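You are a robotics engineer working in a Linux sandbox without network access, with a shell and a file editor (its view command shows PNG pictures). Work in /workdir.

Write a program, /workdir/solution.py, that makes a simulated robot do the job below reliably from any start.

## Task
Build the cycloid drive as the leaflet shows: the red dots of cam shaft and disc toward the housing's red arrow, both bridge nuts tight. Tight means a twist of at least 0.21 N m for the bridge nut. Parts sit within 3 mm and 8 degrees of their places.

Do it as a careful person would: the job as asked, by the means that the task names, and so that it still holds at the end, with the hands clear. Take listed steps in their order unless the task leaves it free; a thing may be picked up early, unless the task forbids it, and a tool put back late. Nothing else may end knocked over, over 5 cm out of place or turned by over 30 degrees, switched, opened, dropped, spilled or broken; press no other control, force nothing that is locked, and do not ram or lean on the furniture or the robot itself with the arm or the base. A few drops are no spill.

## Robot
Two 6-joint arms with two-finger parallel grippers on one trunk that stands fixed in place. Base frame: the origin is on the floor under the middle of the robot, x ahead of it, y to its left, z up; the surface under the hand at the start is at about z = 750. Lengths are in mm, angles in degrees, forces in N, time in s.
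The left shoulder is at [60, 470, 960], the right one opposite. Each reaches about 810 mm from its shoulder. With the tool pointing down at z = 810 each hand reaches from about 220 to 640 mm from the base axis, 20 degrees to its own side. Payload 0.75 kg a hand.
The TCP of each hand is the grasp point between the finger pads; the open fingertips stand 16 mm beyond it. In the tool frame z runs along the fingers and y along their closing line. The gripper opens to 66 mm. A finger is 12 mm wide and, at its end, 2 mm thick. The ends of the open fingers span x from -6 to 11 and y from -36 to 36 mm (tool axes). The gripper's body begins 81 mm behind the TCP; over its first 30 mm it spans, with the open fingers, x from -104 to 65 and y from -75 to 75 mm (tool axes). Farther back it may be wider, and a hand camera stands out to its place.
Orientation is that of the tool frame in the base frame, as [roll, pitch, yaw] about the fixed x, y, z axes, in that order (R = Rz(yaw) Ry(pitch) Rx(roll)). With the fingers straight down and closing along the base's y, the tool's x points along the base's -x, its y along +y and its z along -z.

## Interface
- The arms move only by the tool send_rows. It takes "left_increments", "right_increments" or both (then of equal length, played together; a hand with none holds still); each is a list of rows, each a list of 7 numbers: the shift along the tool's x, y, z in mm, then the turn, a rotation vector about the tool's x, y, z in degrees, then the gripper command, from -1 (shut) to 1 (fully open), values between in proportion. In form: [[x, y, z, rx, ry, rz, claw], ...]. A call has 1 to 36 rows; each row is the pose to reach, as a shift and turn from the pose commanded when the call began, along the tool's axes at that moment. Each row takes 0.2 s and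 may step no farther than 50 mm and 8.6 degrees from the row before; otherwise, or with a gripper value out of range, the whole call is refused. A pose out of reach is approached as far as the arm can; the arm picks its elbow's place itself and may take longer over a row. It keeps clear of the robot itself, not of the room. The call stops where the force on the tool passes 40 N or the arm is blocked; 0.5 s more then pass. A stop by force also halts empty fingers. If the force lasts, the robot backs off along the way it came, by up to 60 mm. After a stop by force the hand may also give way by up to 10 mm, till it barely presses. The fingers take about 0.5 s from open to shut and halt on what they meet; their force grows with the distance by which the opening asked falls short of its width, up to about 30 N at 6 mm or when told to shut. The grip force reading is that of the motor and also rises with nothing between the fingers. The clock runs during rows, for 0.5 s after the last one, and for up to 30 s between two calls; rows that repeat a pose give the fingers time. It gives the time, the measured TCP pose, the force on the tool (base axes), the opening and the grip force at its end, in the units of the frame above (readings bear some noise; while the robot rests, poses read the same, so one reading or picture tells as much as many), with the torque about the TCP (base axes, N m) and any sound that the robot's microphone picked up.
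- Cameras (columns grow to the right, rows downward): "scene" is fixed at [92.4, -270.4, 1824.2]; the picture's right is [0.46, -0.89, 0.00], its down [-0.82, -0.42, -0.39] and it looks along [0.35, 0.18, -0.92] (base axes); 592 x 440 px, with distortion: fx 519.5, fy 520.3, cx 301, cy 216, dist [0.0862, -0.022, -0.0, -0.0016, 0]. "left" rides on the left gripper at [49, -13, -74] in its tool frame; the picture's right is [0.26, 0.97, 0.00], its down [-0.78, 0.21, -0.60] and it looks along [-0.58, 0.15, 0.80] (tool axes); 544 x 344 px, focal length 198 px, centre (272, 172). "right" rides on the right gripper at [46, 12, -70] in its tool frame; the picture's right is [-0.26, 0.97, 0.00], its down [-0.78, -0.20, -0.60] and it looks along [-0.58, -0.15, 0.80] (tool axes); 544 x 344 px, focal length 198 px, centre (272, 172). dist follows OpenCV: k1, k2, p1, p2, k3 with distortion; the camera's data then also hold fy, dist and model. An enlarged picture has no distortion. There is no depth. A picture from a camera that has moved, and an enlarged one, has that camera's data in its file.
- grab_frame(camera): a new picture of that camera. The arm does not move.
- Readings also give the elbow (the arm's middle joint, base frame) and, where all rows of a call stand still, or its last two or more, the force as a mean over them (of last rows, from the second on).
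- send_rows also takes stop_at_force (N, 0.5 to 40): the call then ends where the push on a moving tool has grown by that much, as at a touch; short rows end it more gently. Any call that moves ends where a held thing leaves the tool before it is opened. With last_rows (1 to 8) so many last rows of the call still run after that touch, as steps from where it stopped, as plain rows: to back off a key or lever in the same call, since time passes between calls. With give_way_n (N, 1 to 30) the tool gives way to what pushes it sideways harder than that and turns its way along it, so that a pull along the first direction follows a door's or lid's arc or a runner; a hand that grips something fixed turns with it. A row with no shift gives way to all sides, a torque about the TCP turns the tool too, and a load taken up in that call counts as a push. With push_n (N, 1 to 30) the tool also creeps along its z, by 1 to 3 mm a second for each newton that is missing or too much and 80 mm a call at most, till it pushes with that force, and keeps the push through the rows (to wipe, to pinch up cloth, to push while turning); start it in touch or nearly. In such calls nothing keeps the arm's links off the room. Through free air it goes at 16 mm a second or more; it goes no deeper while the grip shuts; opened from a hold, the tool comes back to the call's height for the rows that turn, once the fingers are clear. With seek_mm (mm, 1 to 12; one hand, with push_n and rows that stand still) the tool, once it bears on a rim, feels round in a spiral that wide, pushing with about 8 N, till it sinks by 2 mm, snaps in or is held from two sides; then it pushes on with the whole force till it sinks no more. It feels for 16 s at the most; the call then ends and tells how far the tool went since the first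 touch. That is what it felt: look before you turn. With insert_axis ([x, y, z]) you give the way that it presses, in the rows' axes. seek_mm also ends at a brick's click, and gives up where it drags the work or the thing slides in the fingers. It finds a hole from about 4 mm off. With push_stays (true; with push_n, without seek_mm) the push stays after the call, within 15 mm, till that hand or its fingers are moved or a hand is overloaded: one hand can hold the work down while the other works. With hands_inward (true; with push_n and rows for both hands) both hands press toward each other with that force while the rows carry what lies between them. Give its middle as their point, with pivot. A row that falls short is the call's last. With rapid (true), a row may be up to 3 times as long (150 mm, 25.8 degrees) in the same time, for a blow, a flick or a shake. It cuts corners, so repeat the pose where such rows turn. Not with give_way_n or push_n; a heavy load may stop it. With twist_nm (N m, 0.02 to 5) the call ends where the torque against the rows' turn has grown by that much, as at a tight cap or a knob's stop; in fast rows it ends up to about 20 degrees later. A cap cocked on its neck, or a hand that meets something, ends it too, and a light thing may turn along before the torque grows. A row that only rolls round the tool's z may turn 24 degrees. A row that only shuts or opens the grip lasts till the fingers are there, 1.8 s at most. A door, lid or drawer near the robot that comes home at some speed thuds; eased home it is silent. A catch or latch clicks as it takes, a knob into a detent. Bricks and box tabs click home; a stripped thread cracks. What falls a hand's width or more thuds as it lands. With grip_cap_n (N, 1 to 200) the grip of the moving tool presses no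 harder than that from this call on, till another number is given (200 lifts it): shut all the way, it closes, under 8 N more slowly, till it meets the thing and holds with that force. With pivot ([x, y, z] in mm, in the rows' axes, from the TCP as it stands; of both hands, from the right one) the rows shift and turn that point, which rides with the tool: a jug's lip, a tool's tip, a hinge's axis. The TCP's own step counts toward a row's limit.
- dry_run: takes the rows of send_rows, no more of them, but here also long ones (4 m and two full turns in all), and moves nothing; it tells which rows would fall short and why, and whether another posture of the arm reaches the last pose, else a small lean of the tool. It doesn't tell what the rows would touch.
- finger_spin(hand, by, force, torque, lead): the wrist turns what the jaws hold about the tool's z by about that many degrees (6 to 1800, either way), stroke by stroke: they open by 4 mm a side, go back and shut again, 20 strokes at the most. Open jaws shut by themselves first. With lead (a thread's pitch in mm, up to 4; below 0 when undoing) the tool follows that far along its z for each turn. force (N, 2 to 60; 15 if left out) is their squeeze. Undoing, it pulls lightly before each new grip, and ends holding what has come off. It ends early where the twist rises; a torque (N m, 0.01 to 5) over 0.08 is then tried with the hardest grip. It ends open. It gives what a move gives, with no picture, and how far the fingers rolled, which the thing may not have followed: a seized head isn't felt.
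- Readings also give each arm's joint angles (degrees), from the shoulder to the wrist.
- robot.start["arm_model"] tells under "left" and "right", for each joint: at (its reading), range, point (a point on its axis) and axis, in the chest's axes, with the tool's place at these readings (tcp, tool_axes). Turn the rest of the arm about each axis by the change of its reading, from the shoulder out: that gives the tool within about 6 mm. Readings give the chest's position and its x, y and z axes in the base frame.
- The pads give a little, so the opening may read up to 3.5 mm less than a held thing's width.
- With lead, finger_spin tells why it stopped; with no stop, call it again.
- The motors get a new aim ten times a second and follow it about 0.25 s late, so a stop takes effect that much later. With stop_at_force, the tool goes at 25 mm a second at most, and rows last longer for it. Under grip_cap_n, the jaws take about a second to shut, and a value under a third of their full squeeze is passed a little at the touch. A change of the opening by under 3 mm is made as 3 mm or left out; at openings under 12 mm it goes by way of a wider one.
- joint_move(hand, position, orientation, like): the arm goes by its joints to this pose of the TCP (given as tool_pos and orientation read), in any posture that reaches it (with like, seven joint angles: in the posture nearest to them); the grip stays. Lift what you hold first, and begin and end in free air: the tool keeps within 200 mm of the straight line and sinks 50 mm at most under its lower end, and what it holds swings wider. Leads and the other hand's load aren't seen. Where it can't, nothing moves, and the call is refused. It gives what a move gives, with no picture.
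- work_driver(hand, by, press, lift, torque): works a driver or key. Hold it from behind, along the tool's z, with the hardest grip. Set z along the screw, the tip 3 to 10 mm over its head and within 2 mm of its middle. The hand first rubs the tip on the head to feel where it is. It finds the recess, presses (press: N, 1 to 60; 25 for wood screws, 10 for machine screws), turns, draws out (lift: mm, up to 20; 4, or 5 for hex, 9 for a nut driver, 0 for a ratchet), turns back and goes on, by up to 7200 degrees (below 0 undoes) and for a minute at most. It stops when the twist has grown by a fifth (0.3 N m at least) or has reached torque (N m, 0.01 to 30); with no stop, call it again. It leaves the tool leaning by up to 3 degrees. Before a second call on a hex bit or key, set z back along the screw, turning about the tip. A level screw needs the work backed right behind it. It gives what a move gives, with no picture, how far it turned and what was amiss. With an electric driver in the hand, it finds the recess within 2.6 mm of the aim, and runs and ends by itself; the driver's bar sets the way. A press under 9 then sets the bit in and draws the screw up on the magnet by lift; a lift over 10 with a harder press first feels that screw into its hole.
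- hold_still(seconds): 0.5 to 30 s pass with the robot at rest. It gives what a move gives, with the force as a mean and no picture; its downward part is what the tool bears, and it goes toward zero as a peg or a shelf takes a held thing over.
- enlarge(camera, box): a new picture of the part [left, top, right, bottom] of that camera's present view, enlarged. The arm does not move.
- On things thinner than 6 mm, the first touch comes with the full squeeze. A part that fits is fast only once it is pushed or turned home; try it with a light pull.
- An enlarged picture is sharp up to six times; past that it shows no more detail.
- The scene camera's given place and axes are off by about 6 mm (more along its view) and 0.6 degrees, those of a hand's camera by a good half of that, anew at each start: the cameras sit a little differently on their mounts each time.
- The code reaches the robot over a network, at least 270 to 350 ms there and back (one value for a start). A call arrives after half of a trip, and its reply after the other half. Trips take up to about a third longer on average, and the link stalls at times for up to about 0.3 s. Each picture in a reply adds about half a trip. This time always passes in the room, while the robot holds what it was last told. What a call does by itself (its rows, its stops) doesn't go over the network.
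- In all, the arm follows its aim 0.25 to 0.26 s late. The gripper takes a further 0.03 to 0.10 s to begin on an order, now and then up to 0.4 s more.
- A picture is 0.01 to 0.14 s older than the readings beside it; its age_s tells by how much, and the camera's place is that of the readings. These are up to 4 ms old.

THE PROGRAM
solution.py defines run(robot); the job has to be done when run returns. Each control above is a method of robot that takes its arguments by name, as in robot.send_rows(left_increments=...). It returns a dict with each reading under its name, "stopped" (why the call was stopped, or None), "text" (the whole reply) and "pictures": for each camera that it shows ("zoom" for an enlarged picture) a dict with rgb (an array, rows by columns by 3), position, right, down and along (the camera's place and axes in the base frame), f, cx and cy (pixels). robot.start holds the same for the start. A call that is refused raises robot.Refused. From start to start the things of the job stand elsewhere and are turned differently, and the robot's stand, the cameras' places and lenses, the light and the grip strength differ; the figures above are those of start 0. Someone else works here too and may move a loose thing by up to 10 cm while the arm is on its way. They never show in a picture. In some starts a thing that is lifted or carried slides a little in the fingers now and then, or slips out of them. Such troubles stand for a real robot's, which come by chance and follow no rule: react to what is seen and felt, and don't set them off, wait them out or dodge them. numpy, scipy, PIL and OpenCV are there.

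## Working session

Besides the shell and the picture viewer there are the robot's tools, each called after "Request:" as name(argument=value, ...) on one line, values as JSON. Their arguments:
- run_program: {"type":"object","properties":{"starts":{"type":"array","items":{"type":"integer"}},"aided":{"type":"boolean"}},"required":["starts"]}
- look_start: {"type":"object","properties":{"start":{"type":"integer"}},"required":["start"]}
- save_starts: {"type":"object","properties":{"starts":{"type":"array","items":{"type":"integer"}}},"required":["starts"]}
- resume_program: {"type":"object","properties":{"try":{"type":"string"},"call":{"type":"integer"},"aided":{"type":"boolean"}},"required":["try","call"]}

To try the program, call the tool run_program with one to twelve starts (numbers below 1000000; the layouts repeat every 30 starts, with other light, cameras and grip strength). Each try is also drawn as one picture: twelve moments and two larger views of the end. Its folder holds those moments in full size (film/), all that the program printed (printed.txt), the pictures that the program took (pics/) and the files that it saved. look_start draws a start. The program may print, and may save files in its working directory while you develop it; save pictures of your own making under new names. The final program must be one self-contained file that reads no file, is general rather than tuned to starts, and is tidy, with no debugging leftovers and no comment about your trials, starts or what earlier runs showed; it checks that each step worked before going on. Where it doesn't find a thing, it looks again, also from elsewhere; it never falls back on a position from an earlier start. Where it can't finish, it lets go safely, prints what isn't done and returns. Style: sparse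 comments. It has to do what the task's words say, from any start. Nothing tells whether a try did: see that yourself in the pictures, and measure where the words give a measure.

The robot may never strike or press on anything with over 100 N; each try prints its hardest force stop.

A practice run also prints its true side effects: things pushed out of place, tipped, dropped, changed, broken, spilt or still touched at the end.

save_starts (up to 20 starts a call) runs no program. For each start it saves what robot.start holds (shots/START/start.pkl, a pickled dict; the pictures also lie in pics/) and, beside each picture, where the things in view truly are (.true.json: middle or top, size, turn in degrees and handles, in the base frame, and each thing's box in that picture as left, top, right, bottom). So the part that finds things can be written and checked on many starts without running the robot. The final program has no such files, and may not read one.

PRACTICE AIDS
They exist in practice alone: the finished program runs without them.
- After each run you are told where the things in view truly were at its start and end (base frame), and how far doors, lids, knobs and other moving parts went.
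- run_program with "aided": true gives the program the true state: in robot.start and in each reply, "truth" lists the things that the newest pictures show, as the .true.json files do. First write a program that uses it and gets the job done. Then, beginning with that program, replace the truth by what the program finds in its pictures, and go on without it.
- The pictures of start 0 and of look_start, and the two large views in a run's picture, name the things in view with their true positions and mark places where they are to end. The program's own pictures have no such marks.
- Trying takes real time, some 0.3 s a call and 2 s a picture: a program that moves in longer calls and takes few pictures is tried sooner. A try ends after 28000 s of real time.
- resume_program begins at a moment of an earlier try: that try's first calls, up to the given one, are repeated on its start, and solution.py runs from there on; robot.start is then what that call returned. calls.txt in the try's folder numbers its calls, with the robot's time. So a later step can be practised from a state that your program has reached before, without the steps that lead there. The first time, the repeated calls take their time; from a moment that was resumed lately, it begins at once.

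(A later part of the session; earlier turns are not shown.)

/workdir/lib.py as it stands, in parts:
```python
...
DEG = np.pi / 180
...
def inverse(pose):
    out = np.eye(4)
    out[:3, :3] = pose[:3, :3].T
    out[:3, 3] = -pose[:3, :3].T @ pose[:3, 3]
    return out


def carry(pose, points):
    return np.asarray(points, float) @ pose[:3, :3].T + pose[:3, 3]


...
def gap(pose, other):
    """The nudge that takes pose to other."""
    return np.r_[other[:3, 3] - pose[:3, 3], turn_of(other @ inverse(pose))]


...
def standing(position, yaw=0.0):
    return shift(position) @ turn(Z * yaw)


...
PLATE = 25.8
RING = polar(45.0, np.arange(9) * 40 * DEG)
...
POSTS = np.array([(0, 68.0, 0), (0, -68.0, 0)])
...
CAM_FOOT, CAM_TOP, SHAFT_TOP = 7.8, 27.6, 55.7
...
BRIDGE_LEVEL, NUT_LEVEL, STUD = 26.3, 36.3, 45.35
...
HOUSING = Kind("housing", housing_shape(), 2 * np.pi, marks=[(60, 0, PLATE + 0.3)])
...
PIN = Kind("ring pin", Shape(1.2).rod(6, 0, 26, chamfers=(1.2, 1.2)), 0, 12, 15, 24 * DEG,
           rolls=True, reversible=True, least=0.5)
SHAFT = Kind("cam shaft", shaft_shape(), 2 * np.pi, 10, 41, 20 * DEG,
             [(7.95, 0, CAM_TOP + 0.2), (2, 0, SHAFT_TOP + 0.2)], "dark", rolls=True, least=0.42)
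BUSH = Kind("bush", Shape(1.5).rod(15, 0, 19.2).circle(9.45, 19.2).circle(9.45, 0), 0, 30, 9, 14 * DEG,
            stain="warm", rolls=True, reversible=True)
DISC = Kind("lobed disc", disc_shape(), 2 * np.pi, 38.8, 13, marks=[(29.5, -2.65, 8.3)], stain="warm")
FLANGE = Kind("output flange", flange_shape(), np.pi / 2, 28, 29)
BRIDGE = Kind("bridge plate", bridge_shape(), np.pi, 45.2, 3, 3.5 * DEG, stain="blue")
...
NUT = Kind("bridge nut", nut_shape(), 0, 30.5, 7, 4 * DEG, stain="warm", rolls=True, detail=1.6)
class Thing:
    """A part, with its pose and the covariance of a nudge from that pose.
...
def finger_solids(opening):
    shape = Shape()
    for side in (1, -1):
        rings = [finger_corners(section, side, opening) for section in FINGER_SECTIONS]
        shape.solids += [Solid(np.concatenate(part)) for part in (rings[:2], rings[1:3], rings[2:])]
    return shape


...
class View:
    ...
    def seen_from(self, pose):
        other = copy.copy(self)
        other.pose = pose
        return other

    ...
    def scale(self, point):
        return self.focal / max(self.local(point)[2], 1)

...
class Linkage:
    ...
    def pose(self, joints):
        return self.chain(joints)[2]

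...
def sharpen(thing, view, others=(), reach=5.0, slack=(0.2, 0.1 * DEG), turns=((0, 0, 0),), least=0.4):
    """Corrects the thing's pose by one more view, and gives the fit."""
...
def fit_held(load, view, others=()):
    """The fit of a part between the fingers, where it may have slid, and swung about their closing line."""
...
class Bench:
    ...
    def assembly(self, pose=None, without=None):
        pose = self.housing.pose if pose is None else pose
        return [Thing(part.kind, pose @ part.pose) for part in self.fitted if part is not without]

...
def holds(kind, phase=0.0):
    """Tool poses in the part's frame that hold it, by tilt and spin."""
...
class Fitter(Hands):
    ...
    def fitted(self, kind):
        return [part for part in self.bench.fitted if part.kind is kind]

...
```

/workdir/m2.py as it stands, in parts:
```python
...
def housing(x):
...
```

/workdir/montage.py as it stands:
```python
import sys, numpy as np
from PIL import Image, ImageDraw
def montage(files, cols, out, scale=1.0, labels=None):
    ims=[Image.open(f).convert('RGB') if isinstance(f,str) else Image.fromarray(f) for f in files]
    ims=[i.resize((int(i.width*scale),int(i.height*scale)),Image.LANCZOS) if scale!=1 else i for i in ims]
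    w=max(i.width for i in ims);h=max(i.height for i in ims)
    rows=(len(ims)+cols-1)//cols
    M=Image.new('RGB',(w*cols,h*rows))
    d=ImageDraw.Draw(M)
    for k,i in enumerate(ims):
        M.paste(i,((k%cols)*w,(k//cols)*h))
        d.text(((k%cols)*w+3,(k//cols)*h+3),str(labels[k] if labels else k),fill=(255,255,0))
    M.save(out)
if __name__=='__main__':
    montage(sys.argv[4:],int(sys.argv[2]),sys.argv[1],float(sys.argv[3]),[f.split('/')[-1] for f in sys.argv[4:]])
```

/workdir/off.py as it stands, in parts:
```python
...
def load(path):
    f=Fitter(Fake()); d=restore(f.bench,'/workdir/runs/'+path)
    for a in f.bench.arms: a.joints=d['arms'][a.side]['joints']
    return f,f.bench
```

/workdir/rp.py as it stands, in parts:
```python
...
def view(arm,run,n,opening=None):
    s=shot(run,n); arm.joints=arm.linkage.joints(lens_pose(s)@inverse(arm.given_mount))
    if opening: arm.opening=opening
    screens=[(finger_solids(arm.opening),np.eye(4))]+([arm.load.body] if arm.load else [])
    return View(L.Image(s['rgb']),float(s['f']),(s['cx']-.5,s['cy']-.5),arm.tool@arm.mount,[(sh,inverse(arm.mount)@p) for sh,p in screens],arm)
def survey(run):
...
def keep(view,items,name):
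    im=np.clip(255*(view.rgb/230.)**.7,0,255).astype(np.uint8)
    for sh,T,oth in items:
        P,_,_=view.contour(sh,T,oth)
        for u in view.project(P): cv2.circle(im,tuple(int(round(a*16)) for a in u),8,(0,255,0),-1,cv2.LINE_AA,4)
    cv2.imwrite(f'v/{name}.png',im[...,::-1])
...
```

```bash
cd /workdir; cat src/20_parts.py | sed -n 1,209p; ls runs/054_start152 | head; python3 q3.py 2>&1 | tail -40
```

```text
# ---------------------------------------------------------------- parts

TABLE = 750.0
MAT_SIDE, MAT_HEIGHT, RAILS = 240.0, 8.0, 7.0
PLATE = 25.8
RING = polar(45.0, np.arange(9) * 40 * DEG)
DRIVE_PINS = polar(29.1, (22.5 + 90 * np.arange(4)) * DEG)
POSTS = np.array([(0, 68.0, 0), (0, -68.0, 0)])
ECCENTRIC = 3.0
CAM_FOOT, CAM_TOP, SHAFT_TOP = 7.8, 27.6, 55.7
BAR = np.array([(0, 1, 0), (3.7, 1, 0), (3.7, -1, 0), (0, -1, 0)]) + Z * (SHAFT_TOP + 0.1)
BRIDGE_LEVEL, NUT_LEVEL, STUD = 26.3, 36.3, 45.35


class Kind:
    """What all parts of one sort share.

    period: the turn about z after which it looks the same, 0 for any.
    width, level: the width between the fingers, and the height at which their tips hold it.
    slant: a tilt of the hand that is still fine for fitting it.
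    marks: points that are red.
    detail: the most pixels to a mm at which its outline is smooth.
    least: the score from which close looks count as having seen it.
    """

    def __init__(self, name, shape, period=0.0, width=0.0, level=0.0, slant=10 * DEG, marks=(), stain=None,
                 rolls=False, reversible=False, detail=30.0, least=0.6):
        self.name, self.shape, self.period = name, shape, period
        self.width, self.level, self.slant = width, level, slant
        self.marks = np.array(marks, float).reshape(-1, 3)
        self.stain, self.detail, self.least = stain, detail, least
        self.rolls, self.reversible = rolls, reversible
        self.corners = np.concatenate([solid.corners for solid in shape.solids])
        self.height = self.corners[:, 2].max()
        self.radius = np.linalg.norm(self.corners[:, :2], axis=1).max()
        self.middle = Z * self.height / 2
        self.span = 2 * np.linalg.norm(self.corners - self.middle, axis=1).max()
        self.flip = shift(2 * self.middle) @ turn(X * np.pi)

    def resting(self, axes):
        """The pose with these axes in which it rests over the origin."""
        pose = axes @ shift(-self.middle)
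        return shift(-Z * carry(pose, self.corners)[:, 2].min()) @ pose


def housing_shape():
    shape = Shape(2.0).slab(64, 82, 12, PLATE)
    shape.solids.append(block((-66, -85, 0), (66, 85, 12)))
    shape.circle(5.17, PLATE)
    for hole in RING:
        shape.circle(6.17, PLATE, hole)
    for post in POSTS:
        shape.rod(7.5, PLATE, PLATE + BRIDGE_LEVEL, post, rims=(False, True))
        shape.rod(3.0, PLATE + BRIDGE_LEVEL, PLATE + STUD, post, chamfers=(0, 1.05), rims=(False, True))
    return shape.polygon(np.array([(53.55, 0, 0), (63, 6, 0), (63, -6, 0)]) + Z * (PLATE + 0.25))


def shaft_shape():
    shape = Shape(1.2).rod(5, 0, CAM_FOOT, chamfers=(1.2, 0), rims=(True, False))
    shape.rod(9, CAM_FOOT, CAM_TOP, (ECCENTRIC, 0), chamfers=(0, 1.15)).circle(2.3, CAM_TOP + 0.1, (7.95, 0))
    shape.rod(5, CAM_TOP, SHAFT_TOP, chamfers=(0, 1.2), rims=(False, True))
    bar = Shape(0.6).polygon(BAR)
    return shape.edge(bar.points, bar.tangents)


def disc_shape():
    t = np.arange(150) * 2 * np.pi / 150
    tangent = unit(polar(45, t + np.pi / 2) - polar(9 * ECCENTRIC, 9 * t + np.pi / 2))
    profile = polar(45, t) - polar(ECCENTRIC, 9 * t) - 6.65 * np.cross(tangent, Z)
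    shape = Shape(2.0).edge(profile + Z * 8.1, tangent).rod(19.4, 8.1, 20, rims=(False, True))
    shape.solids.append(Solid([p + Z * z for p in profile[::3] for z in (0, 8.1)]))
    for hole in DRIVE_PINS:
        shape.circle(6.65, 8.1, hole).circle(6.65, 0, hole)
    shape.edge(profile, tangent).circle(15.4, 0)
    return shape.circle(15.4, 20).circle(3.35, 8.2, (29.5, -2.65)).circle(5.25, 8.2, (29.5, -2.65))


def flange_shape():
    shape = Shape(2.0).rod(36, 17.3, 22.3).rod(14, 22.3, 42.5, rims=(False, True))
    shape.solids += flange_pins().solids
    return shape.circle(5.43, 42.5).circle(5.43, 17.3)


def flange_pins():
    shape = Shape(0.7)
    for pin in DRIVE_PINS:
        shape.rod(3.0, 0, 17.3, pin, chamfers=(0.8, 0), rims=(False, False))
    return shape


def bridge_shape():
    shape = Shape(2.0).slab(22.6, 80, 0, 10).circle(14.7, 10)
    for post in POSTS:
        shape.circle(3.6, 10, post)
    return shape


def nut_shape():
    return Shape(1.5).rod(15.05, 4.7, 15).rod(7.5, 0, 4.7).circle(3.05, 15).circle(3.05, 0)


def mat_shape():
    return Shape(6.0).slab(MAT_SIDE / 2, MAT_SIDE / 2, 0, MAT_HEIGHT)


HOUSING = Kind("housing", housing_shape(), 2 * np.pi, marks=[(60, 0, PLATE + 0.3)])
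MAT = Kind("mat", mat_shape(), np.pi / 2)
STAND = Kind("stand", Shape(1.5).rod(15, 0, 6).circle(6, 6), stain="dark")
PIN = Kind("ring pin", Shape(1.2).rod(6, 0, 26, chamfers=(1.2, 1.2)), 0, 12, 15, 24 * DEG,
           rolls=True, reversible=True, least=0.5)
SHAFT = Kind("cam shaft", shaft_shape(), 2 * np.pi, 10, 41, 20 * DEG,
             [(7.95, 0, CAM_TOP + 0.2), (2, 0, SHAFT_TOP + 0.2)], "dark", rolls=True, least=0.42)
BUSH = Kind("bush", Shape(1.5).rod(15, 0, 19.2).circle(9.45, 19.2).circle(9.45, 0), 0, 30, 9, 14 * DEG,
            stain="warm", rolls=True, reversible=True)
DISC = Kind("lobed disc", disc_shape(), 2 * np.pi, 38.8, 13, marks=[(29.5, -2.65, 8.3)], stain="warm")
FLANGE = Kind("output flange", flange_shape(), np.pi / 2, 28, 29)
BRIDGE = Kind("bridge plate", bridge_shape(), np.pi, 45.2, 3, 3.5 * DEG, stain="blue")
SHAFT_END = Kind("shaft end", Shape(0.6).circle(5.43, 0).rod(5, 0, 2.7, chamfers=(0, 1.2), rims=(False, True)))
NUT = Kind("bridge nut", nut_shape(), 0, 30.5, 7, 4 * DEG, stain="warm", rolls=True, detail=1.6)


class Thing:
    """A part, with its pose and the covariance of a nudge from that pose.

    A held one has its pose in the tool's frame, a width between the fingers, and an origin that it was taken from.
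    """

    def __init__(self, kind, pose, place=3.0, angle=3 * DEG):
        self.kind, self.shape, self.pose = kind, kind.shape, pose
        self.width, self.origin = kind.width, None
        self.doubt(place, angle)

    def doubt(self, place, angle):
        self.spread = np.diag(np.r_[np.ones(3) * place, np.ones(3) * angle] ** 2)

    def turn_by(self, vector):
        self.pose = shift(self.middle) @ turn(vector) @ shift(-self.middle) @ self.pose

    def learn(self, firmness, pull):
        self.spread = np.linalg.inv(np.linalg.inv(self.spread) + firmness)
        self.pose = nudge(self.pose, self.spread @ pull)

    @property
    def middle(self):
        return carry(self.pose, self.kind.middle)

    @property
    def corners(self):
        return carry(self.pose, self.kind.corners)

    @property
    def body(self):
        return self.shape, self.pose


# ---------------------------------------------------------------- the hand

TIP = 16.0
PAD_X = 3.3
PAD = np.array([PAD_X, 0, TIP - 2])
FINGER_SECTIONS = [(TIP, -1.7, 8.3, 0.0, 1.7), (-15, -12.3, 14.8, 3.15, 14.9), (-33, -18, 27, 5, 24),
                   (-50, -18, 30, 5, 26), (-81, -18, 20, 5, 26)]


def finger_corners(section, side, opening):
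    z, back, front, inner, outer = section
    return np.array([(x, side * (opening / 2 + y), z)
                     for x, y in ((back, inner), (front, inner), (front, outer), (back, outer))])


def finger_solids(opening):
    shape = Shape()
    for side in (1, -1):
        rings = [finger_corners(section, side, opening) for section in FINGER_SECTIONS]
        shape.solids += [Solid(np.concatenate(part)) for part in (rings[:2], rings[1:3], rings[2:])]
    return shape


def finger_edges(opening):
    shape = Shape(1.0)
    for side in (1, -1):
        tip, root = (finger_corners(section, side, opening) for section in FINGER_SECTIONS[:2])
        shape.line(tip[0], tip[1]).line(tip[0], root[0]).line(tip[2], root[2])
    return shape


def finger_points(opening):
    points = []
    for side in (1, -1):
        rings = np.array([finger_corners(section, side, opening) for section in FINGER_SECTIONS])
        rings = np.concatenate([rings, (rings + np.roll(rings, 1, 1)) / 2], 1)
        for low, high, count in zip(rings, rings[1:], (6, 2, 2, 2)):
            points += [low + (high - low) * k / count for k in range(count)]
    return np.concatenate(points)


def lattice(xs, ys, zs):
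    return np.array(list(itertools.product(xs, ys, zs)), float)


BODY_POINTS = np.concatenate([
    lattice((-25, 0, 25), np.linspace(-75, 75, 7), (-81, -110)),
    lattice((40, 68), (-28, 0, 28), (-68, -95)),
    lattice((-104, -80, -55), (-32, 0, 32), (-85,)),
    lattice((-120,), (-32, 0, 32), (-105, -130, -155)),
    lattice((-35, 0, 35), (-35, 0, 35), (-140, -170, -200, -230)),
])
calls.txt
film
film.png
pics
printed.txt
solution.py
housing [ 395.39 -170.3   750.  ] -37.8685280885092 [[ 437.14 -116.62  750.  ]
 [ 353.65 -223.98  750.  ]]
[886, 893, 894, 904, 906, 914, 916, 919, 925, 926, 936, 938, 947, 949, 952, 958, 959, 967, 969, 977, 979, 982, 990, 991, 1003, 1005, 1006, 1018, 1020, 1029, 1031, 1034, 1040, 1041, 1054, 1056, 1064, 1066, 1070, 1076, 1077, 1085, 1087, 1095, 1097, 1100, 1106, 1107, 1116, 1117, 1127, 1128, 1138, 1139, 1150, 1152, 1160, 1162, 1165, 1173, 1174, 1189, 1191, 1199, 1201, 1204, 1211, 1212, 1222, 1223, 1237, 1239, 1247, 1249, 1252, 1258, 1259, 1271, 1274, 1282, 1284, 1287, 1293, 1294, 1302, 1304, 1312, 1314, 1317, 1323, 1324, 1337, 1339, 1347, 1349, 1352, 1358, 1359, 1372, 1374, 1382, 1384, 1387, 1394, 1395, 1407, 1409, 1417, 1419, 1422, 1429, 1430, 1442, 1444]
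806 sight 0.55 0.36 [-0.08 -0.36 -0.23  0.22 -0.06 -0.03] [ 353.47 -224.6   820.68]
815 sight 0.68 0.33 [-0.21  0.24 -0.29  0.25 -0.08  0.04] [ 353.27 -224.42  820.57]
833 sight 0.46 0.46 [0. 0. 0. 0. 0. 0.] [ 353.37 -224.11  821.15]
842 sight 0.66 0.25 [ 0.18 -0.1  -0.38  0.03  0.01  0.04] [ 353.61 -224.27  820.76]
856 sight 0.82 0.24 [ 0.12  0.12 -0.04  0.07  0.07 -0.1 ] [ 353.7  -224.14  821.09]
tool [ 352.91 -224.14  866.66] tilt 0.1484362301618364 joints [  39.58   25.8    98.38    0.67   57.93 -143.91]
893 held 0.79 [-0.49  0.07 -0.51  0.14 -0.55  0.01]
894 sight 0.87 0.18 [ 0.79  0.8  -0.19  0.02 -0.03  0.12] [ 354.48 -223.36  820.91]
904 held 0.74 [ -2.6   -0.24  -0.36   0.52 -11.59   0.33]
tool [ 355.2  -223.68  868.49] tilt 0.33525370051721065 joints [  39.48   25.84   97.9     0.51   58.21 -143.74]
925 held 0.8 [ 0.58  0.09  1.08  0.24  0.4  -0.01]
926 sight 0.88 0.19 [ 0.04 -0.22 -0.12  0.13  0.01 -0.03] [ 354.54 -223.7   820.91]
936 held 0.74 [ -2.84  -0.03  -0.56   0.06 -11.76   0.02]
tool [ 354.75 -223.58  868.32] tilt 0.30197299180698683 joints [  39.53   25.84   97.93    0.52   58.22 -143.65]
958 held 0.79 [ 0.13  0.09  0.63  0.24 -0.11  0.  ]
959 sight 0.88 0.17 [-0.01  0.5  -0.01  0.02 -0.02 -0.01] [ 354.48 -223.05  821.1 ]
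967 held 0.78 [ -2.35   0.01  -1.03  -0.01 -11.2   -0.01]
tool [ 356.76 -223.44  866.75] tilt 0.8918135378535545 joints [  39.58   26.04   97.99   -0.01   57.55 -143.46]
990 held 0.77 [-2.6   0.   -0.28  0.26 -1.28  0.01]
991 sight 0.86 0.19 [-0.12 -0.23 -0.17  0.13 -0.01  0.01] [ 354.39 -223.43  820.85]
```

```bash
cd /workdir; sed -n 880,940p runs/054_start152/calls.txt | cut -c1-220; cat trace.py
```

```text
880 1758.4 s send_rows
881 1760.5 s send_rows
882 1765.2 s send_rows
883 1765.6 s enlarge
884 1770.8 s send_rows
885 1771.2 s enlarge
886 1772.5 s dry_run
887 1776.3 s send_rows
888 1776.6 s enlarge
889 1778.4 s send_rows
890 1780.1 s send_rows
891 1781.8 s send_rows
892 1783.5 s send_rows
893 1790.6 s send_rows
894 1791.0 s enlarge
895 1791.7 s enlarge
896 1793.3 s send_rows
897 1795.1 s send_rows
898 1797.5 s send_rows
899 1799.1 s send_rows
900 1804.8 s send_rows
901 1806.7 s send_rows
902 1809.0 s send_rows
903 1809.4 s enlarge
904 1816.7 s send_rows
905 1817.1 s enlarge
906 1819.2 s send_rows
907 1821.1 s send_rows
908 1822.6 s send_rows
909 1824.2 s send_rows
910 1826.0 s send_rows
911 1828.1 s send_rows
912 1832.8 s send_rows
913 1833.2 s enlarge
914 1838.3 s send_rows
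915 1838.7 s enlarge
916 1840.4 s dry_run
917 1844.0 s send_rows
918 1844.3 s enlarge
919 1846.2 s send_rows
920 1847.9 s send_rows
921 1849.5 s send_rows
922 1850.9 s send_rows
923 1852.6 s send_rows
924 1859.8 s send_rows
925 1860.2 s enlarge
926 1861.0 s enlarge
927 1862.6 s send_rows
928 1864.4 s send_rows
929 1865.8 s send_rows
930 1868.2 s send_rows
931 1869.9 s send_rows
932 1875.5 s send_rows
933 1883.7 s send_rows
934 1886.0 s send_rows
935 1887.9 s send_rows
936 1896.0 s send_rows
937 1898.2 s send_rows
938 1898.6 s enlarge
939 1901.6 s send_rows
940 1902.0 s enlarge

# ======== development harness ========
import sys, os, pickle, time, traceback
sys.path.insert(0,'/workdir')
np.set_printoptions(precision=2,suppress=True,linewidth=220)
LOG=open('trace.txt','w'); NOW=[0.0,0]; NK=[0]; TRUTH=[None]; KEEP=[False]
U=np.r_[1,1,1,DEG,DEG,DEG]
def say(*a): print(f'{NOW[0]:6.0f} #{NOW[1]}',*a,file=LOG,flush=True)
class Rec2:
    def __init__(s,robot):
        s._r=robot; s.start=robot.start; s.Refused=robot.Refused
        if 'left' not in s.start.get('pictures',{}) or 'right' not in s.start['pictures']: s.start=pickle.load(open('/workdir/shots/0/start.pkl','rb'))
    def __getattr__(s,name):
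        def f(**kw):
            NOW[1]+=1
            r=getattr(s._r,name)(**kw); NOW[0]=r.get('time_s',NOW[0])
            tr={t['name']:t for t in r.get('truth',[]) or []}
            if 'drive housing' in tr: TRUTH[0]={n.split()[-1]:round(float(wrap((tr[n]['yaw']-tr['drive housing']['yaw'])*DEG)/DEG)) for n in('cam shaft','lobed disc','output flange') if n in tr}
            if r.get('stopped'): say('STOPPED',name,r['stopped'])
            for l in r.get('text','').split('\n'):
                if 'sound' in l.lower() or 'crack' in l or 'thud' in l or 'out of reach' in l: say('SOUND',l[:150])
            return r
        return f
def keep(view,items,name):
    im=np.clip(255*(view.rgb/230.)**.7,0,255).astype(np.uint8)
    for sh,T,oth in items:
        P,_,_=view.contour(sh,T,oth)
        for u in view.project(P): cv2.circle(im,tuple(int(round(a*16)) for a in u),8,(0,255,0),-1,cv2.LINE_AA,4)
    cv2.imwrite(f'k{NK[0]:03d}_{name}.jpg',im[...,::-1]); NK[0]+=1
_sharpen=sharpen
def sharpen(thing,view,others=(),*a,**k):
    was=thing.pose; f=_sharpen(thing,view,others,*a,**k); who=sys._getframe(1).f_code.co_name
    if who=='<genexpr>': who='locate'
    if who not in('search_parts','scrutinise','survey','<listcomp>') and (who!='locate' or f.score>.45 or thing.kind is not SHAFT):
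        say(f'  see {who} {thing.kind.name} k{NK[0]} sc {f.score:.2f} sh {f.share:.2f} d',gap(was,thing.pose)/U); keep(view,[(thing.shape,f.pose,others)],who)
    return f
_scr=scrutinise
def scrutinise(thing,views,others):
    was=thing.pose; s=_scr(thing,views,others); say(f'  study {thing.kind.name} k{NK[0]} n{len(views)} sc {s:.2f}',thing.middle,'lean',round(lean(thing.pose)/DEG,1),'d',gap(was,thing.pose)/U)
    for v in views: keep(v,[(thing.shape,_sharpen(Thing(thing.kind,thing.pose,1.5,.2*DEG),v,others).pose,others)],'study')
    return s
_af=align_flange
def align_flange(fl,views,others):
    _af(fl,views,others); say('  flange yaw',round(yaw_of(fl.pose)/DEG,1),f'k{NK[0]}')
    for v in views:
        p=_sharpen(Thing(FLANGE,fl.pose,2,.2*DEG),v,others).pose; keep(v,[(flange_pins(),p,[(Shape().rod(36,17.3,22.3),p)])],'flange')
def wrapm(cls,name,fmt):
    f=getattr(cls,name)
    def g(*a,**k):
        try: r=f(*a,**k)
        except Exception as e: say(' ',name,'raised',repr(e)); raise
        say(' ',name,*fmt(r,*a,**k)); return r
    setattr(cls,name,g)
def st(a): return f"F{np.array(a.reply[a.side+'_ft_force']).round()} op{a.opening}"
def off(a,target):
    p=inverse(target)@a.tool@a.load.pose; return np.r_[(a.tool@a.load.pose)[:3,3]-target[:3,3],lean(p)/DEG,yaw_of(p)/DEG]
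wrapm(Hands,'descend',lambda r,s,a,*x,**k:(r,st(a)))
wrapm(Hands,'enter',lambda r,s,a,t,g,d=0:(r,g,off(a,t)))
wrapm(Hands,'wiggle',lambda r,s,a:(st(a),))
wrapm(Hands,'press',lambda r,s,a,t:(r,off(a,t),st(a)))
wrapm(Hands,"mesh",lambda r,s,a,t,o:(r,off(a,t),st(a)))
wrapm(Hands,'start_thread',lambda r,s,a,t,u:(r,len(u),off(a,t),st(a)))
wrapm(Hands,'stroke',lambda r,s,a,q,tw:(r,len(q),np.array(tw[-4:]),'z',round(a.tool[2,3]-TABLE-PLATE-NUT_LEVEL-TIP,1),st(a)))
_fo=Arm.follow
def follow(a,aims):
    _fo(a,aims)
    if a.twist>0.17 and a.opening<31: say('  twist',len(aims),round(a.twist,2),round((a.aim-a.joints)[5]/DEG,1),st(a))
Arm.follow=follow
wrapm(Hands,'grip_again',lambda r,s,a,t:(r,a.tool[:3,3]-t[0,:3,3],st(a)))
wrapm(Hands,'screw_down',lambda r,s,n:(r,))
wrapm(Hands,'insert',lambda r,s,a,p,seat:(r is not None,st(a)))
wrapm(Hands,'grip',lambda r,s,a,t,h,p=None:(a.side,t.kind.name,t.middle.round(),'lean',round(lean(t.pose)/DEG),'tilt',round(float(tilt_of(h))/DEG),None if r is None else gap(a.tool,r@h)/U,st(a)))
wrapm(Hands,'inspect',lambda r,s,a,o=():(r,carry(a.load.pose,Z*a.load.kind.level),a.load.pose[:3,2]))
wrapm(Hands,'set_down',lambda r,s,a,p,blind=0:(p[:3,3],round(lean(p)/DEG),blind))
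wrapm(Hands,'locate',lambda r,s,p,h=None:(None if r is None else (r[:3,3]-p.pose[:3,3],round(lean(r)/DEG,1)),p.kind.name,'yaw',round(yaw_of(p.pose)/DEG,1),TRUTH[0] if p.kind is not PIN else ''))
wrapm(Hands,'twist',lambda r,s,p,an:(round(an/DEG),))
wrapm(Fitter,'install',lambda r,s,k,seats:('DONE',k.name,f'cpu {time.process_time():.0f}'))
wrapm(Fitter,'confirm',lambda r,s,*a:(r[0],))
wrapm(Hands,'level',lambda r,s,a,o,l:(r,round(lean(a.tool@a.load.pose)/DEG,1)))
wrapm(Fitter,'take_off',lambda r,s,p:())
wrapm(Bench,'follow_housing',lambda r,s,a:(s.housing.pose[:3,3],yaw_of(s.housing.pose)/DEG))
wrapm(Bench,'search_near',lambda r,s,k,p:(k.name,p))
_bs=Plan.best_stop
def best_stop(s,a,*x):
    r=_bs(s,a,*x)
    if a.load: say('  best_stop',a.side,round(float(r[0]),1),'seat' if r[2] else 'spot',r[1][:3,3].round(),round(lean(r[1])/DEG))
    return r
Plan.best_stop=best_stop
wrapm(Plan,'any_grip',lambda r,s,t:(round(float(r.cost),1),r.arm.side,'width',r.width,'at',carry(r.hold,PAD).round(),'hand tilt',round(float(tilt_of(r.pose@r.hold))/DEG)))
_mr=Arm.may_reach
def may_reach(a,p):
    r=_mr(a,p)
    if not r: say('  BARRED',p[:3,3])
    return r
Arm.may_reach=may_reach
wrapm(Arm,'line_up',lambda r,a,p,pt:(carry(a.tool,pt)-carry(p,pt),'bend',round(a.joints[2]/DEG)))
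wrapm(Hands,'seat',lambda r,s,a,t,*x:(r,off(a,t)))
_fh=fit_held
def fit_held(load,view,others=()):
    f=_fh(load,view,others)
    if f: say(f'  held {load.kind.name} k{NK[0]} sc {f.score:.2f} sh {f.share:.2f} d',gap(load.pose,f.pose)/U); keep(view,[(load.shape,f.pose,others)],'held')
    return f
wrapm(Bench,'sweep',lambda r,*a:(len(r),'views'))
wrapm(Bench,'search',lambda r,s,k:(k.name,))
wrapm(Bench,'calibrate_arm',lambda r,s,a:(a.side,r,len(s.sightings),a.errors[:6]/DEG))
wrapm(Bench,'collect',lambda r,s,k,*a,**kw:(f'cpu {time.process_time():.0f}',[x.name for x in k],[(*t.middle.round().astype(int).tolist(),round(lean(t.pose)/DEG),round(float(getattr(t,'score',0)),2)) for x in k for t in s.loose if t.kind is x]))
_jog=Arm.jog
def jog(a,step,pace=4.0):
    was=a.joints; _jog(a,step,pace)
    if a.load: say('      jog',sys._getframe(1).f_code.co_name,step/DEG,'got',(a.joints-was)/DEG,(a.tool@a.load.pose)[:3,3],st(a))
Arm.jog=jog
_pl=Arm.play
def play(a,rows):
    was=a.joints; r=_pl(a,rows); rep=np.array(a.reply[a.side+'_joint angles'])
    if sys._getframe(1).f_code.co_name=='send' and (np.abs(a.aim-a.joints).max()>5*DEG or abs(rep[5]-a.joints[4]/DEG)>1):
        say('ASTRAY',a.side,len(rows),'from',(was/DEG).round(),'aim',(a.aim/DEG).round(),'is',(a.joints/DEG).round(),'rep',rep,[l[:200] for l in a.reply['text'].split('\n') if not l.startswith(('left_','right_','chest','time'))])
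    return r
Arm.play=play
KINDS={k.name:k for k in (HOUSING,MAT,STAND,PIN,SHAFT,BUSH,DISC,FLANGE,BRIDGE,NUT)}
def dump(f,name):
    b=f.bench; P=lambda L:[(t.kind.name,t.pose) for t in L]
    pickle.dump(dict(call=NOW[1],housing=b.housing.pose,mats=P(b.mats),loose=P(b.loose),fitted=P(b.fitted),extent=b.extent,busy=b.busy.side,rails=[p for _,p in b.rails],
        arms={a.side:dict(errors=a.errors,aim=a.aim,ways=a.ways,claw=a.claw,given_mount=a.given_mount,joints=a.joints,load=a.load and (a.load.kind.name,a.load.pose),wide=(a.wide.focal,a.wide.centre)) for a in b.arms}),open(f'state_{name}.pkl','wb'))
    say('STATE',name)
def restore(b,path):
    d=pickle.load(open(path,'rb')); NOW[1]=d['call']; T=lambda L:[Thing(KINDS[n],p) for n,p in L]
    b.housing=Thing(HOUSING,d['housing']); b.mats=T(d['mats']); b.loose=T(d['loose']); b.fitted=T(d['fitted']); b.extent=d['extent']; b.rails=[(Shape().slab(32,60,-RAILS,0),p) for p in d['rails']]
    for a in b.arms:
        e=dict(d['arms'][a.side]); w=e.pop('wide'); a.wide=View(Image(np.zeros((344,544,3),np.uint8)),*w,np.eye(4)); a.__dict__.update(e); a.load=a.load and Thing(KINDS[a.load[0]],a.load[1])
        if a.side==d['busy']: b.busy=a
    for a in b.arms: a.read(a.robot.hold_still(seconds=0.5))
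    return d
def truth(r,*names):
    return [(t['name'][-6:],t['centre'],t['yaw'],t['tilt'],{k:v for k,v in t.items() if k not in('name','centre','yaw','tilt','size','foot_top_z','box')}) for t in r.get('truth',[]) if any(n in t['name'] for n in names)]

def staged(name):
    f=getattr(Fitter,name)
    def g(s): f(s); dump(s,name[4:])
    setattr(Fitter,name,g)
for n in ('pins','shaft','bush','disc','flange','bridge','nuts'): staged('fit_'+n)
_ft=Fitter.fetch
def fetch(s,kind,seats): dump(s,f'f{NOW[1]}'); return _ft(s,kind,seats)
Fitter.fetch=fetch
_run=run
def run(robot):
    try:
        R=Rec2(robot); _run(R); verdict(R)
    except Exception: say(traceback.format_exc()); print('CRASH',traceback.format_exc()[-300:])
def verdict(R):
    if 'truth' not in R.start: return
    r=R.grab_frame(camera='scene'); pickle.dump(r.get('truth'),open('end_truth.pkl','wb')); say('END',TRUTH[0])
def resume(robot,path,*names):
    f=Fitter(Rec2(robot)); restore(f.bench,path)
    try:
        for n in names: getattr(f,'fit_'+n)()
        f.withdraw()
    except Exception: say(traceback.format_exc()); print('FAILED',traceback.format_exc()[-300:])
wrapm(Hands,'tumble',lambda r,s,a:([(t.middle.round(),round(lean(t.pose)/DEG)) for t in s.lost.values()],'hand tilt',round(float(tilt_of(a.tool))/DEG),st(a)))
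wrapm(Hands,'shove',lambda r,s,t:(r,t.kind.name,t.middle.round(),round(lean(t.pose)/DEG),'to',s.bench.busy.tool[:3,3].round(),st(s.bench.busy)))

_fb=fit_bar
def fit_bar(view,pose):
    f=_fb(view,pose)
    pickle.dump((view.rgb,view.focal,view.centre,view.pose,pose,sys._getframe(1).f_locals['housing'],TRUTH[0]),open(f'bar_{NOW[1]}.pkl','wb'))
    if f: say(f'  bar k{NK[0]} sc {f.score:.2f} sh {f.share:.2f} scale {view.scale(carry(pose,BAR[0])):.1f} yaw',round(yaw_of(inverse(sys._getframe(1).f_locals['housing'])@f.pose)/DEG,1),'d',gap(pose,f.pose)/U,TRUTH[0]); keep(view,[(Shape(0.3).polygon(BAR),f.pose,[])],'bar')
    return f
```

```bash
cd /workdir; for r in runs/04[6-9]_* runs/05[0-3]_*; do [ -f $r/trace.txt ] && { echo "$r: $(grep -c 'start_thread True' $r/trace.txt) ok $(grep -c 'start_thread False' $r/trace.txt) fail"; }; done; grep -h -B14 'start_thread False' runs/050_*/trace.txt | cut -c1-200 | head -80
```

```text
runs/046_start61: 0 ok 0 fail
runs/047_start100: 2 ok 0 fail
runs/047_start102: 2 ok 7 fail
runs/047_start103: 2 ok 0 fail
runs/047_start104: 0 ok 0 fail
runs/047_start105: 2 ok 0 fail
runs/047_start90: 2 ok 0 fail
runs/047_start92: 2 ok 0 fail
runs/047_start93: 2 ok 0 fail
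runs/047_start94: 2 ok 1 fail
runs/047_start95: 2 ok 0 fail
runs/047_start96: 0 ok 0 fail
runs/047_start97: 2 ok 11 fail
runs/048_start106: 0 ok 0 fail
runs/048_start107: 0 ok 0 fail
runs/048_start109: 0 ok 0 fail
runs/048_start111: 0 ok 0 fail
runs/048_start117: 0 ok 0 fail
runs/048_start118: 0 ok 0 fail
runs/048_start120: 0 ok 0 fail
runs/048_start123: 0 ok 0 fail
runs/048_start126: 0 ok 0 fail
runs/048_start127: 0 ok 0 fail
runs/048_start134: 0 ok 0 fail
runs/048_start136: 0 ok 0 fail
runs/049_start104: 0 ok 0 fail
runs/049_start111: 0 ok 0 fail
runs/049_start118: 0 ok 0 fail
runs/049_start137: 0 ok 0 fail
runs/049_start96: 0 ok 0 fail
runs/049_start97: 0 ok 0 fail
runs/050_start140: 2 ok 0 fail
runs/050_start141: 1 ok 1 fail
runs/050_start142: 2 ok 0 fail
runs/050_start143: 2 ok 2 fail
runs/050_start144: 2 ok 0 fail
runs/050_start145: 2 ok 1 fail
runs/050_start146: 2 ok 1 fail
runs/050_start147: 2 ok 1 fail
runs/050_start148: 2 ok 2 fail
runs/050_start149: 2 ok 2 fail
runs/050_start150: 2 ok 0 fail
runs/050_start151: 2 ok 0 fail
runs/052_start145: 0 ok 0 fail
runs/053_start141: 0 ok 0 fail
  2166 #1108   best_stop left 0.4 seat [318.  -5. 812.] 0
  2172 #1110   held bridge nut k241 sc 0.74 sh 1.00 d [-0.91  0.19  0.06  0.27  0.19  0.01]
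  2172 #1110   inspect True [ 0.36  0.23 15.05] [ 0.  0. -1.]
  2172 #1111   see sight_housing housing k242 sc 0.90 sh 0.19 d [ 0.16  0.06  0.28  0.05  0.02 -0.03]
  2177 #1113       jog line_up [ 0.    0.87  0.    0.45 -0.57 -0.32] got [ 0.06  1.09  0.11  0.35 -0.82 -0.24] [318.57  -5.72 824.8 ]
  2178 #1114       jog line_up [ 0.    0.    0.   -0.04  0.14  0.02] got [-0.06  0.03 -0.03  0.06  0.31 -0.08] [317.73  -4.91 824.69]
  2180 #1115       jog line_up [ 0.    0.    0.    0.06 -0.15 -0.01] got [-0.   -0.06  0.06 -0.05 -0.08  0.01] [317.63  -5.15 824.99]
  2181 #1116       jog line_up [ 0.    0.    0.    0.11 -0.12 -0.02] got [ 0.03 -0.02 -0.01  0.34 -0.62  0.04] [320.15  -6.59 825.19]
  2183 #1117       jog line_up [ 0.    0.    0.   -0.3   0.5  -0.01] got [ 0.01 -0.06  0.16 -0.49  0.28  0.04] [317.73  -5.86 824.9 ]
  2184 #1118       jog line_up [ 0.    0.    0.    0.18  0.06 -0.04] got [ 0.   -0.04  0.13  0.18 -0.19  0.05] [318.41  -5.66 824.59]
  2184 #1118   line_up [ 0.6  -1.07  3.11] bend 50
  2186 #1119       jog sink [0.   0.81 0.   0.   0.   0.  ] got [0.02 0.36 0.05 0.03 0.03 0.01] [318.04  -4.42 820.9 ]
  2188 #1120       jog sink [0.   0.27 0.   0.   0.   0.  ] got [-0.13  0.21  0.02  0.1  -0.06 -0.06] [317.14  -4.45 818.8 ]
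  2188 #1120   enter True 9.050000000000004 [-0.66  0.14  6.37  1.02 -0.19]
  2200 #1123   start_thread False 42 [-0.42 -0.42  9.27  0.72 60.51] F[ -3.   5. -13.] op29.2
--
  1415 #709   held bridge nut k144 sc 0.79 sh 0.95 d [ 0.08  0.1   0.39  0.41 -0.01  0.01]
  1415 #709   inspect True [ 2.32  0.17 15.72] [ 0.01  0.01 -1.  ]
  1415 #710   see sight_housing housing k145 sc 0.86 sh 0.20 d [-0.45  0.94  0.11  0.1  -0.05  0.03]
  1419 #712       jog line_up [ 0.    0.52  0.    0.38 -0.45 -0.55] got [ 0.1   0.54 -0.02  0.2  -0.18 -0.37] [364.5  -65.7  827.05]
  1421 #713       jog line_up [ 0.    0.    0.   -0.07 -0.24  0.01] got [-0.01  0.01  0.01  0.14 -0.2  -0.07] [364.61 -64.92 826.96]
  1422 #714       jog line_up [ 0.    0.    0.   -0.18 -0.06  0.05] got [ 0.01 -0.03 -0.01 -0.05 -0.05  0.03] [364.85 -64.71 827.26]
  1424 #715       jog line_up [ 0.    0.    0.   -0.16  0.    0.04] got [-0.01  0.04 -0.11  0.    0.07 -0.01] [365.05 -64.51 827.45]
  1425 #716       jog line_up [ 0.    0.    0.   -0.15  0.06  0.04] got [ 0.05 -0.02 -0.02 -0.05 -0.04  0.07] [365.09 -64.1  827.75]
  1427 #717       jog line_up [ 0.    0.    0.   -0.21  0.13  0.06] got [-0.04  0.01 -0.1  -0.47  0.32  0.04] [366.34 -65.89 828.13]
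  1427 #717   line_up [2.01 0.47 7.  ] bend 65
  1430 #718       jog sink [0.  1.3 0.  0.  0.  0. ] got [ 0.02  0.9  -0.23 -0.08  0.05  0.05] [365.89 -66.73 821.32]
  1431 #719       jog sink [0.   0.28 0.   0.   0.   0.  ] got [0. 0. 0. 0. 0. 0.] [365.89 -66.73 821.32]
  1437 #720   wiggle F[-3. -4.  9.] op30.1
  1437 #720   enter False 9.050000000000004 [ 3.26  0.49  8.53  1.15 -0.13]
  1439 #721   start_thread False 42 [ 5.09  2.09 15.61  1.37  0.  ] F[ 0. -0. -5.] op30.1
  1441 #723   held bridge nut k146 sc 0.73 sh 0.95 d [-0.51 -0.01 -0.36  0.26 -3.01 -0.01]
  1441 #723   inspect True [ 2.18  0.19 15.38] [ 0.06  0.01 -1.  ]
  1441 #724   see sight_housing housing k147 sc 0.84 sh 0.20 d [ 0.16  0.11  0.33  0.05 -0.01  0.01]
  1446 #726       jog line_up [ 0.    0.47  0.   -0.08 -0.15 -0.31] got [-0.02  0.05  0.17  0.04 -0.61 -0.41] [366.25 -63.38 830.34]
  1447 #727       jog line_up [ 0.    0.33  0.   -0.07  0.25  0.07] got [ 0.02  0.51  0.05 -0.05  0.39  0.06] [364.52 -65.75 825.53]
  1449 #728       jog line_up [ 0.    0.    0.   -0.09 -0.19  0.07] got [-0.01  0.04 -0.1  -0.04  0.19 -0.  ] [364.59 -66.1  825.63]
  1450 #729       jog line_up [ 0.    0.    0.   -0.01 -0.26  0.04] got [ 0.01 -0.03  0.03 -0.06 -0.08  0.04] [364.83 -65.99 825.83]
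  1452 #730       jog line_up [ 0.    0.    0.    0.03 -0.22  0.02] got [-0.01 -0.03  0.02  0.    0.02 -0.01] [364.83 -66.09 826.03]
  1453 #731       jog line_up [ 0.    0.    0.    0.04 -0.25  0.01] got [-0.02  0.01 -0.   -0.16 -0.86 -0.02] [367.31 -63.8  826.12]
  1453 #731   line_up [2.76 2.41 4.7 ] bend 68
  1456 #732       jog sink [0.   1.04 0.   0.   0.   0.  ] got [ 0.01  0.54 -0.02  0.01 -0.08  0.02] [366.7  -64.43 821.42]
  1457 #733       jog sink [0.   0.28 0.   0.   0.   0.  ] got [-0.    0.03 -0.04  0.    0.01 -0.  ] [366.8  -64.33 821.32]
  1463 #734   wiggle F[ 1.  0. 10.] op29.8
  1463 #734   enter False 9.050000000000004 [4.42 3.06 7.94 0.3  0.01]
  1465 #735   start_thread False 42 [ 6.19  4.67 14.92  0.49  0.03] F[ 1.  0. -6.] op29.8
--
  1307 #662   best_stop left 3.3 seat [449.  25. 812.] 0
  1312 #664   held bridge nut k145 sc 0.75 sh 1.00 d [ 0.14  0.21  0.04 -0.33  0.84  0.16]
  1312 #664   inspect True [-0.01  0.16 13.91] [-0.12 -0.01 -0.99]
  1312 #665   see sight_housing housing k146 sc 0.80 sh 0.18 d [-0.56  0.16  0.02  0.07 -0.02 -0.02]
  1317 #667       jog line_up [ 0.    0.26  0.    0.41 -0.37 -0.15] got [ 0.01  0.04  0.3   0.32 -0.3  -0.08] [448.56  24.6  827.96]
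  1318 #668       jog line_up [ 0.    0.    0.    0.06 -0.32 -0.08] got [-0.01 -0.04  0.78 -0.01 -0.81 -0.23] [448.38  24.58 824.27]
  1320 #669       jog line_up [ 0.    0.    0.    0.1  -0.13  0.05] got [-0.08 -0.09  0.57  0.25 -0.84  0.01] [449.11  23.83 822.38]
  1321 #670       jog line_up [ 0.    0.    0.    0.07  0.26 -0.11] got [-0.04 -0.01 -0.04  0.1   0.03 -0.04] [449.14  23.75 822.67]
  1323 #671       jog line_up [ 0.    0.    0.    0.07  0.26 -0.11] got [ 0.01 -0.22  0.63 -0.06 -0.21  0.05] [448.18  24.8  821.56]
  1323 #671   line_up [-0.35 -0.2   0.34] bend 28
  1325 #672       jog sink [0.   0.47 0.   0.   0.   0.  ] got [-0.02  0.08 -0.38  0.04  0.   -0.07] [449.05  23.62 822.78]
  1326 #673       jog sink [0.   0.24 0.   0.   0.   0.  ] got [ 0.02 -0.34  0.84 -0.04 -0.82  0.04] [449.22  23.43 821.81]
  1332 #674   wiggle F[ 4. -5.  6.] op29.8
  1332 #674   enter False 9.050000000000004 [ 2.27 -1.47  9.7   0.69 -0.45]
  1334 #675   start_thread False 21 [ 0.14 -2.27 15.    0.69 -0.67] F[ 4. -4. -5.] op29.8
--
  1384 #681   see grip bridge nut k148 sc 0.85 sh 1.00 d [ 0.2   0.2  -0.34  0.49 -0.48 -0.  ]
  1390 #684   descend [-0.47 -0.74 -0.3 ] F[-2. -4.  3.] op46.4
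  1392 #685   grip right bridge nut [271.  49. 758.] lean 0 tilt 7 [-0.24 -0.8  -1.17 -0.68 -0.03 -0.03] F[-2. -4.  4.] op29.6
  1392 #685   best_stop right 5.2 seat [461. -16. 812.] 0
  1392 #685   best_stop right 5.2 seat [461. -16. 812.] 0
  1396 #687   held bridge nut k149 sc 0.81 sh 0.93 d [ 0.53  0.17  0.01  0.09 -0.01 -0.05]
  1396 #687   inspect True [ 2.85  0.18 16.34] [-0.13  0.   -0.99]
  1396 #688   see sight_housing housing k150 sc 0.56 sh 0.11 d [ 1.36  1.12  0.38 -0.04  0.06 -0.05]
  1401 #690       jog line_up [ 0.    0.51  0.    0.11 -2.19 -0.22] got [ 0.01  0.41  0.56  0.12 -2.67 -0.33] [463.26 -13.86 825.89]
  1401 #690   line_up [0.8  1.08 4.43] bend 18
  1404 #691       jog sink [0.   0.84 0.   0.   0.   0.  ] got [-0.02 -0.2   1.3   0.05 -1.46 -0.1 ] [463.98 -13.21 821.22]
  1405 #692       jog sink [0.   0.23 0.   0.   0.   0.  ] got [ 0.05 -0.21  0.57  0.02 -1.61  0.02] [466.68  -9.66 820.9 ]
  1411 #693   wiggle F[ 1.  1. -1.] op29.2
  1411 #693   enter True 9.050000000000004 [ 7.73  5.1   3.27  2.2  -0.52]
  1417 #695   start_thread False 16 [   7.73  -10.25   16.67    0.26 -110.87] F[ 2.  2. -4.] op29.2
--
  1385 #713   best_stop right 0.2 seat [ 381. -119.  812.] 0
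```

```bash
cd /workdir; cat > q4.py <<'E'
from rp import *
run='054_start152'; b=survey(run); a=b.arms[1]
print(a.errors[:12]/DEG,a.errors[12:]/U)
b.loose=[]
b.fitted=[Thing(PIN,standing(h+Z*(PLATE-8))) for h in RING]+[Thing(k,standing(p+Z*PLATE)) for k,p in ((SHAFT,-CAM_FOOT*Z),(BUSH,3*X),(DISC,3*X),(FLANGE,2.7*Z),(BRIDGE,BRIDGE_LEVEL*Z))]
a.opening=29.5
a.load=Thing(NUT,inverse(holds(NUT)[0,0]))
v=view(a,run,893,29.5).seen_from(a.mount); v.screens=[(finger_solids(31.5), inverse(a.mount))]
f=fit_held(a.load,v); a.load.pose=f.pose; print(f.pose)
v=view(a,run,894); seen = Thing(HOUSING, b.housing.pose, np.array([3, 3, 0.8]), np.array([0.3, 0.3, 1.5]) * DEG)
f=sharpen(seen, v, [p.body for p in b.assembly()], 7, least=0.5)
print(gap(seen.pose,f.pose)/U)
keep(v,[(HOUSING.shape,seen.pose,[p.body for p in b.assembly()]),(BRIDGE.shape,seen.pose@b.fitted[-1].pose,[])],'p894')
v=view(a,run,893); 
keep(v,[(HOUSING.shape,seen.pose,[p.body for p in b.assembly()]),(BRIDGE.shape,seen.pose@b.fitted[-1].pose,[])],'p893')
print(v.scale(carry(seen.pose,POSTS[1]+Z*(PLATE+STUD))))
E
python3 q4.py; python3 montage.py v/m.png 1 2 v/p893.png v/p894.png
```

```text
[ 0.51  0.2  -0.62 -0.84 -2.12 -3.19  0.    0.    0.14  0.23  0.16  0.  ] [ 2.22 -2.78  2.27  0.14 -0.03 -0.05]
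[[-1.   -0.    0.01  0.71]
 [-0.    1.    0.    0.07]
 [-0.01  0.   -1.   21.79]
 [ 0.    0.    0.    1.  ]]
[ 0.    0.   -0.01  0.   -0.    0.  ]
5.219286707173909
```

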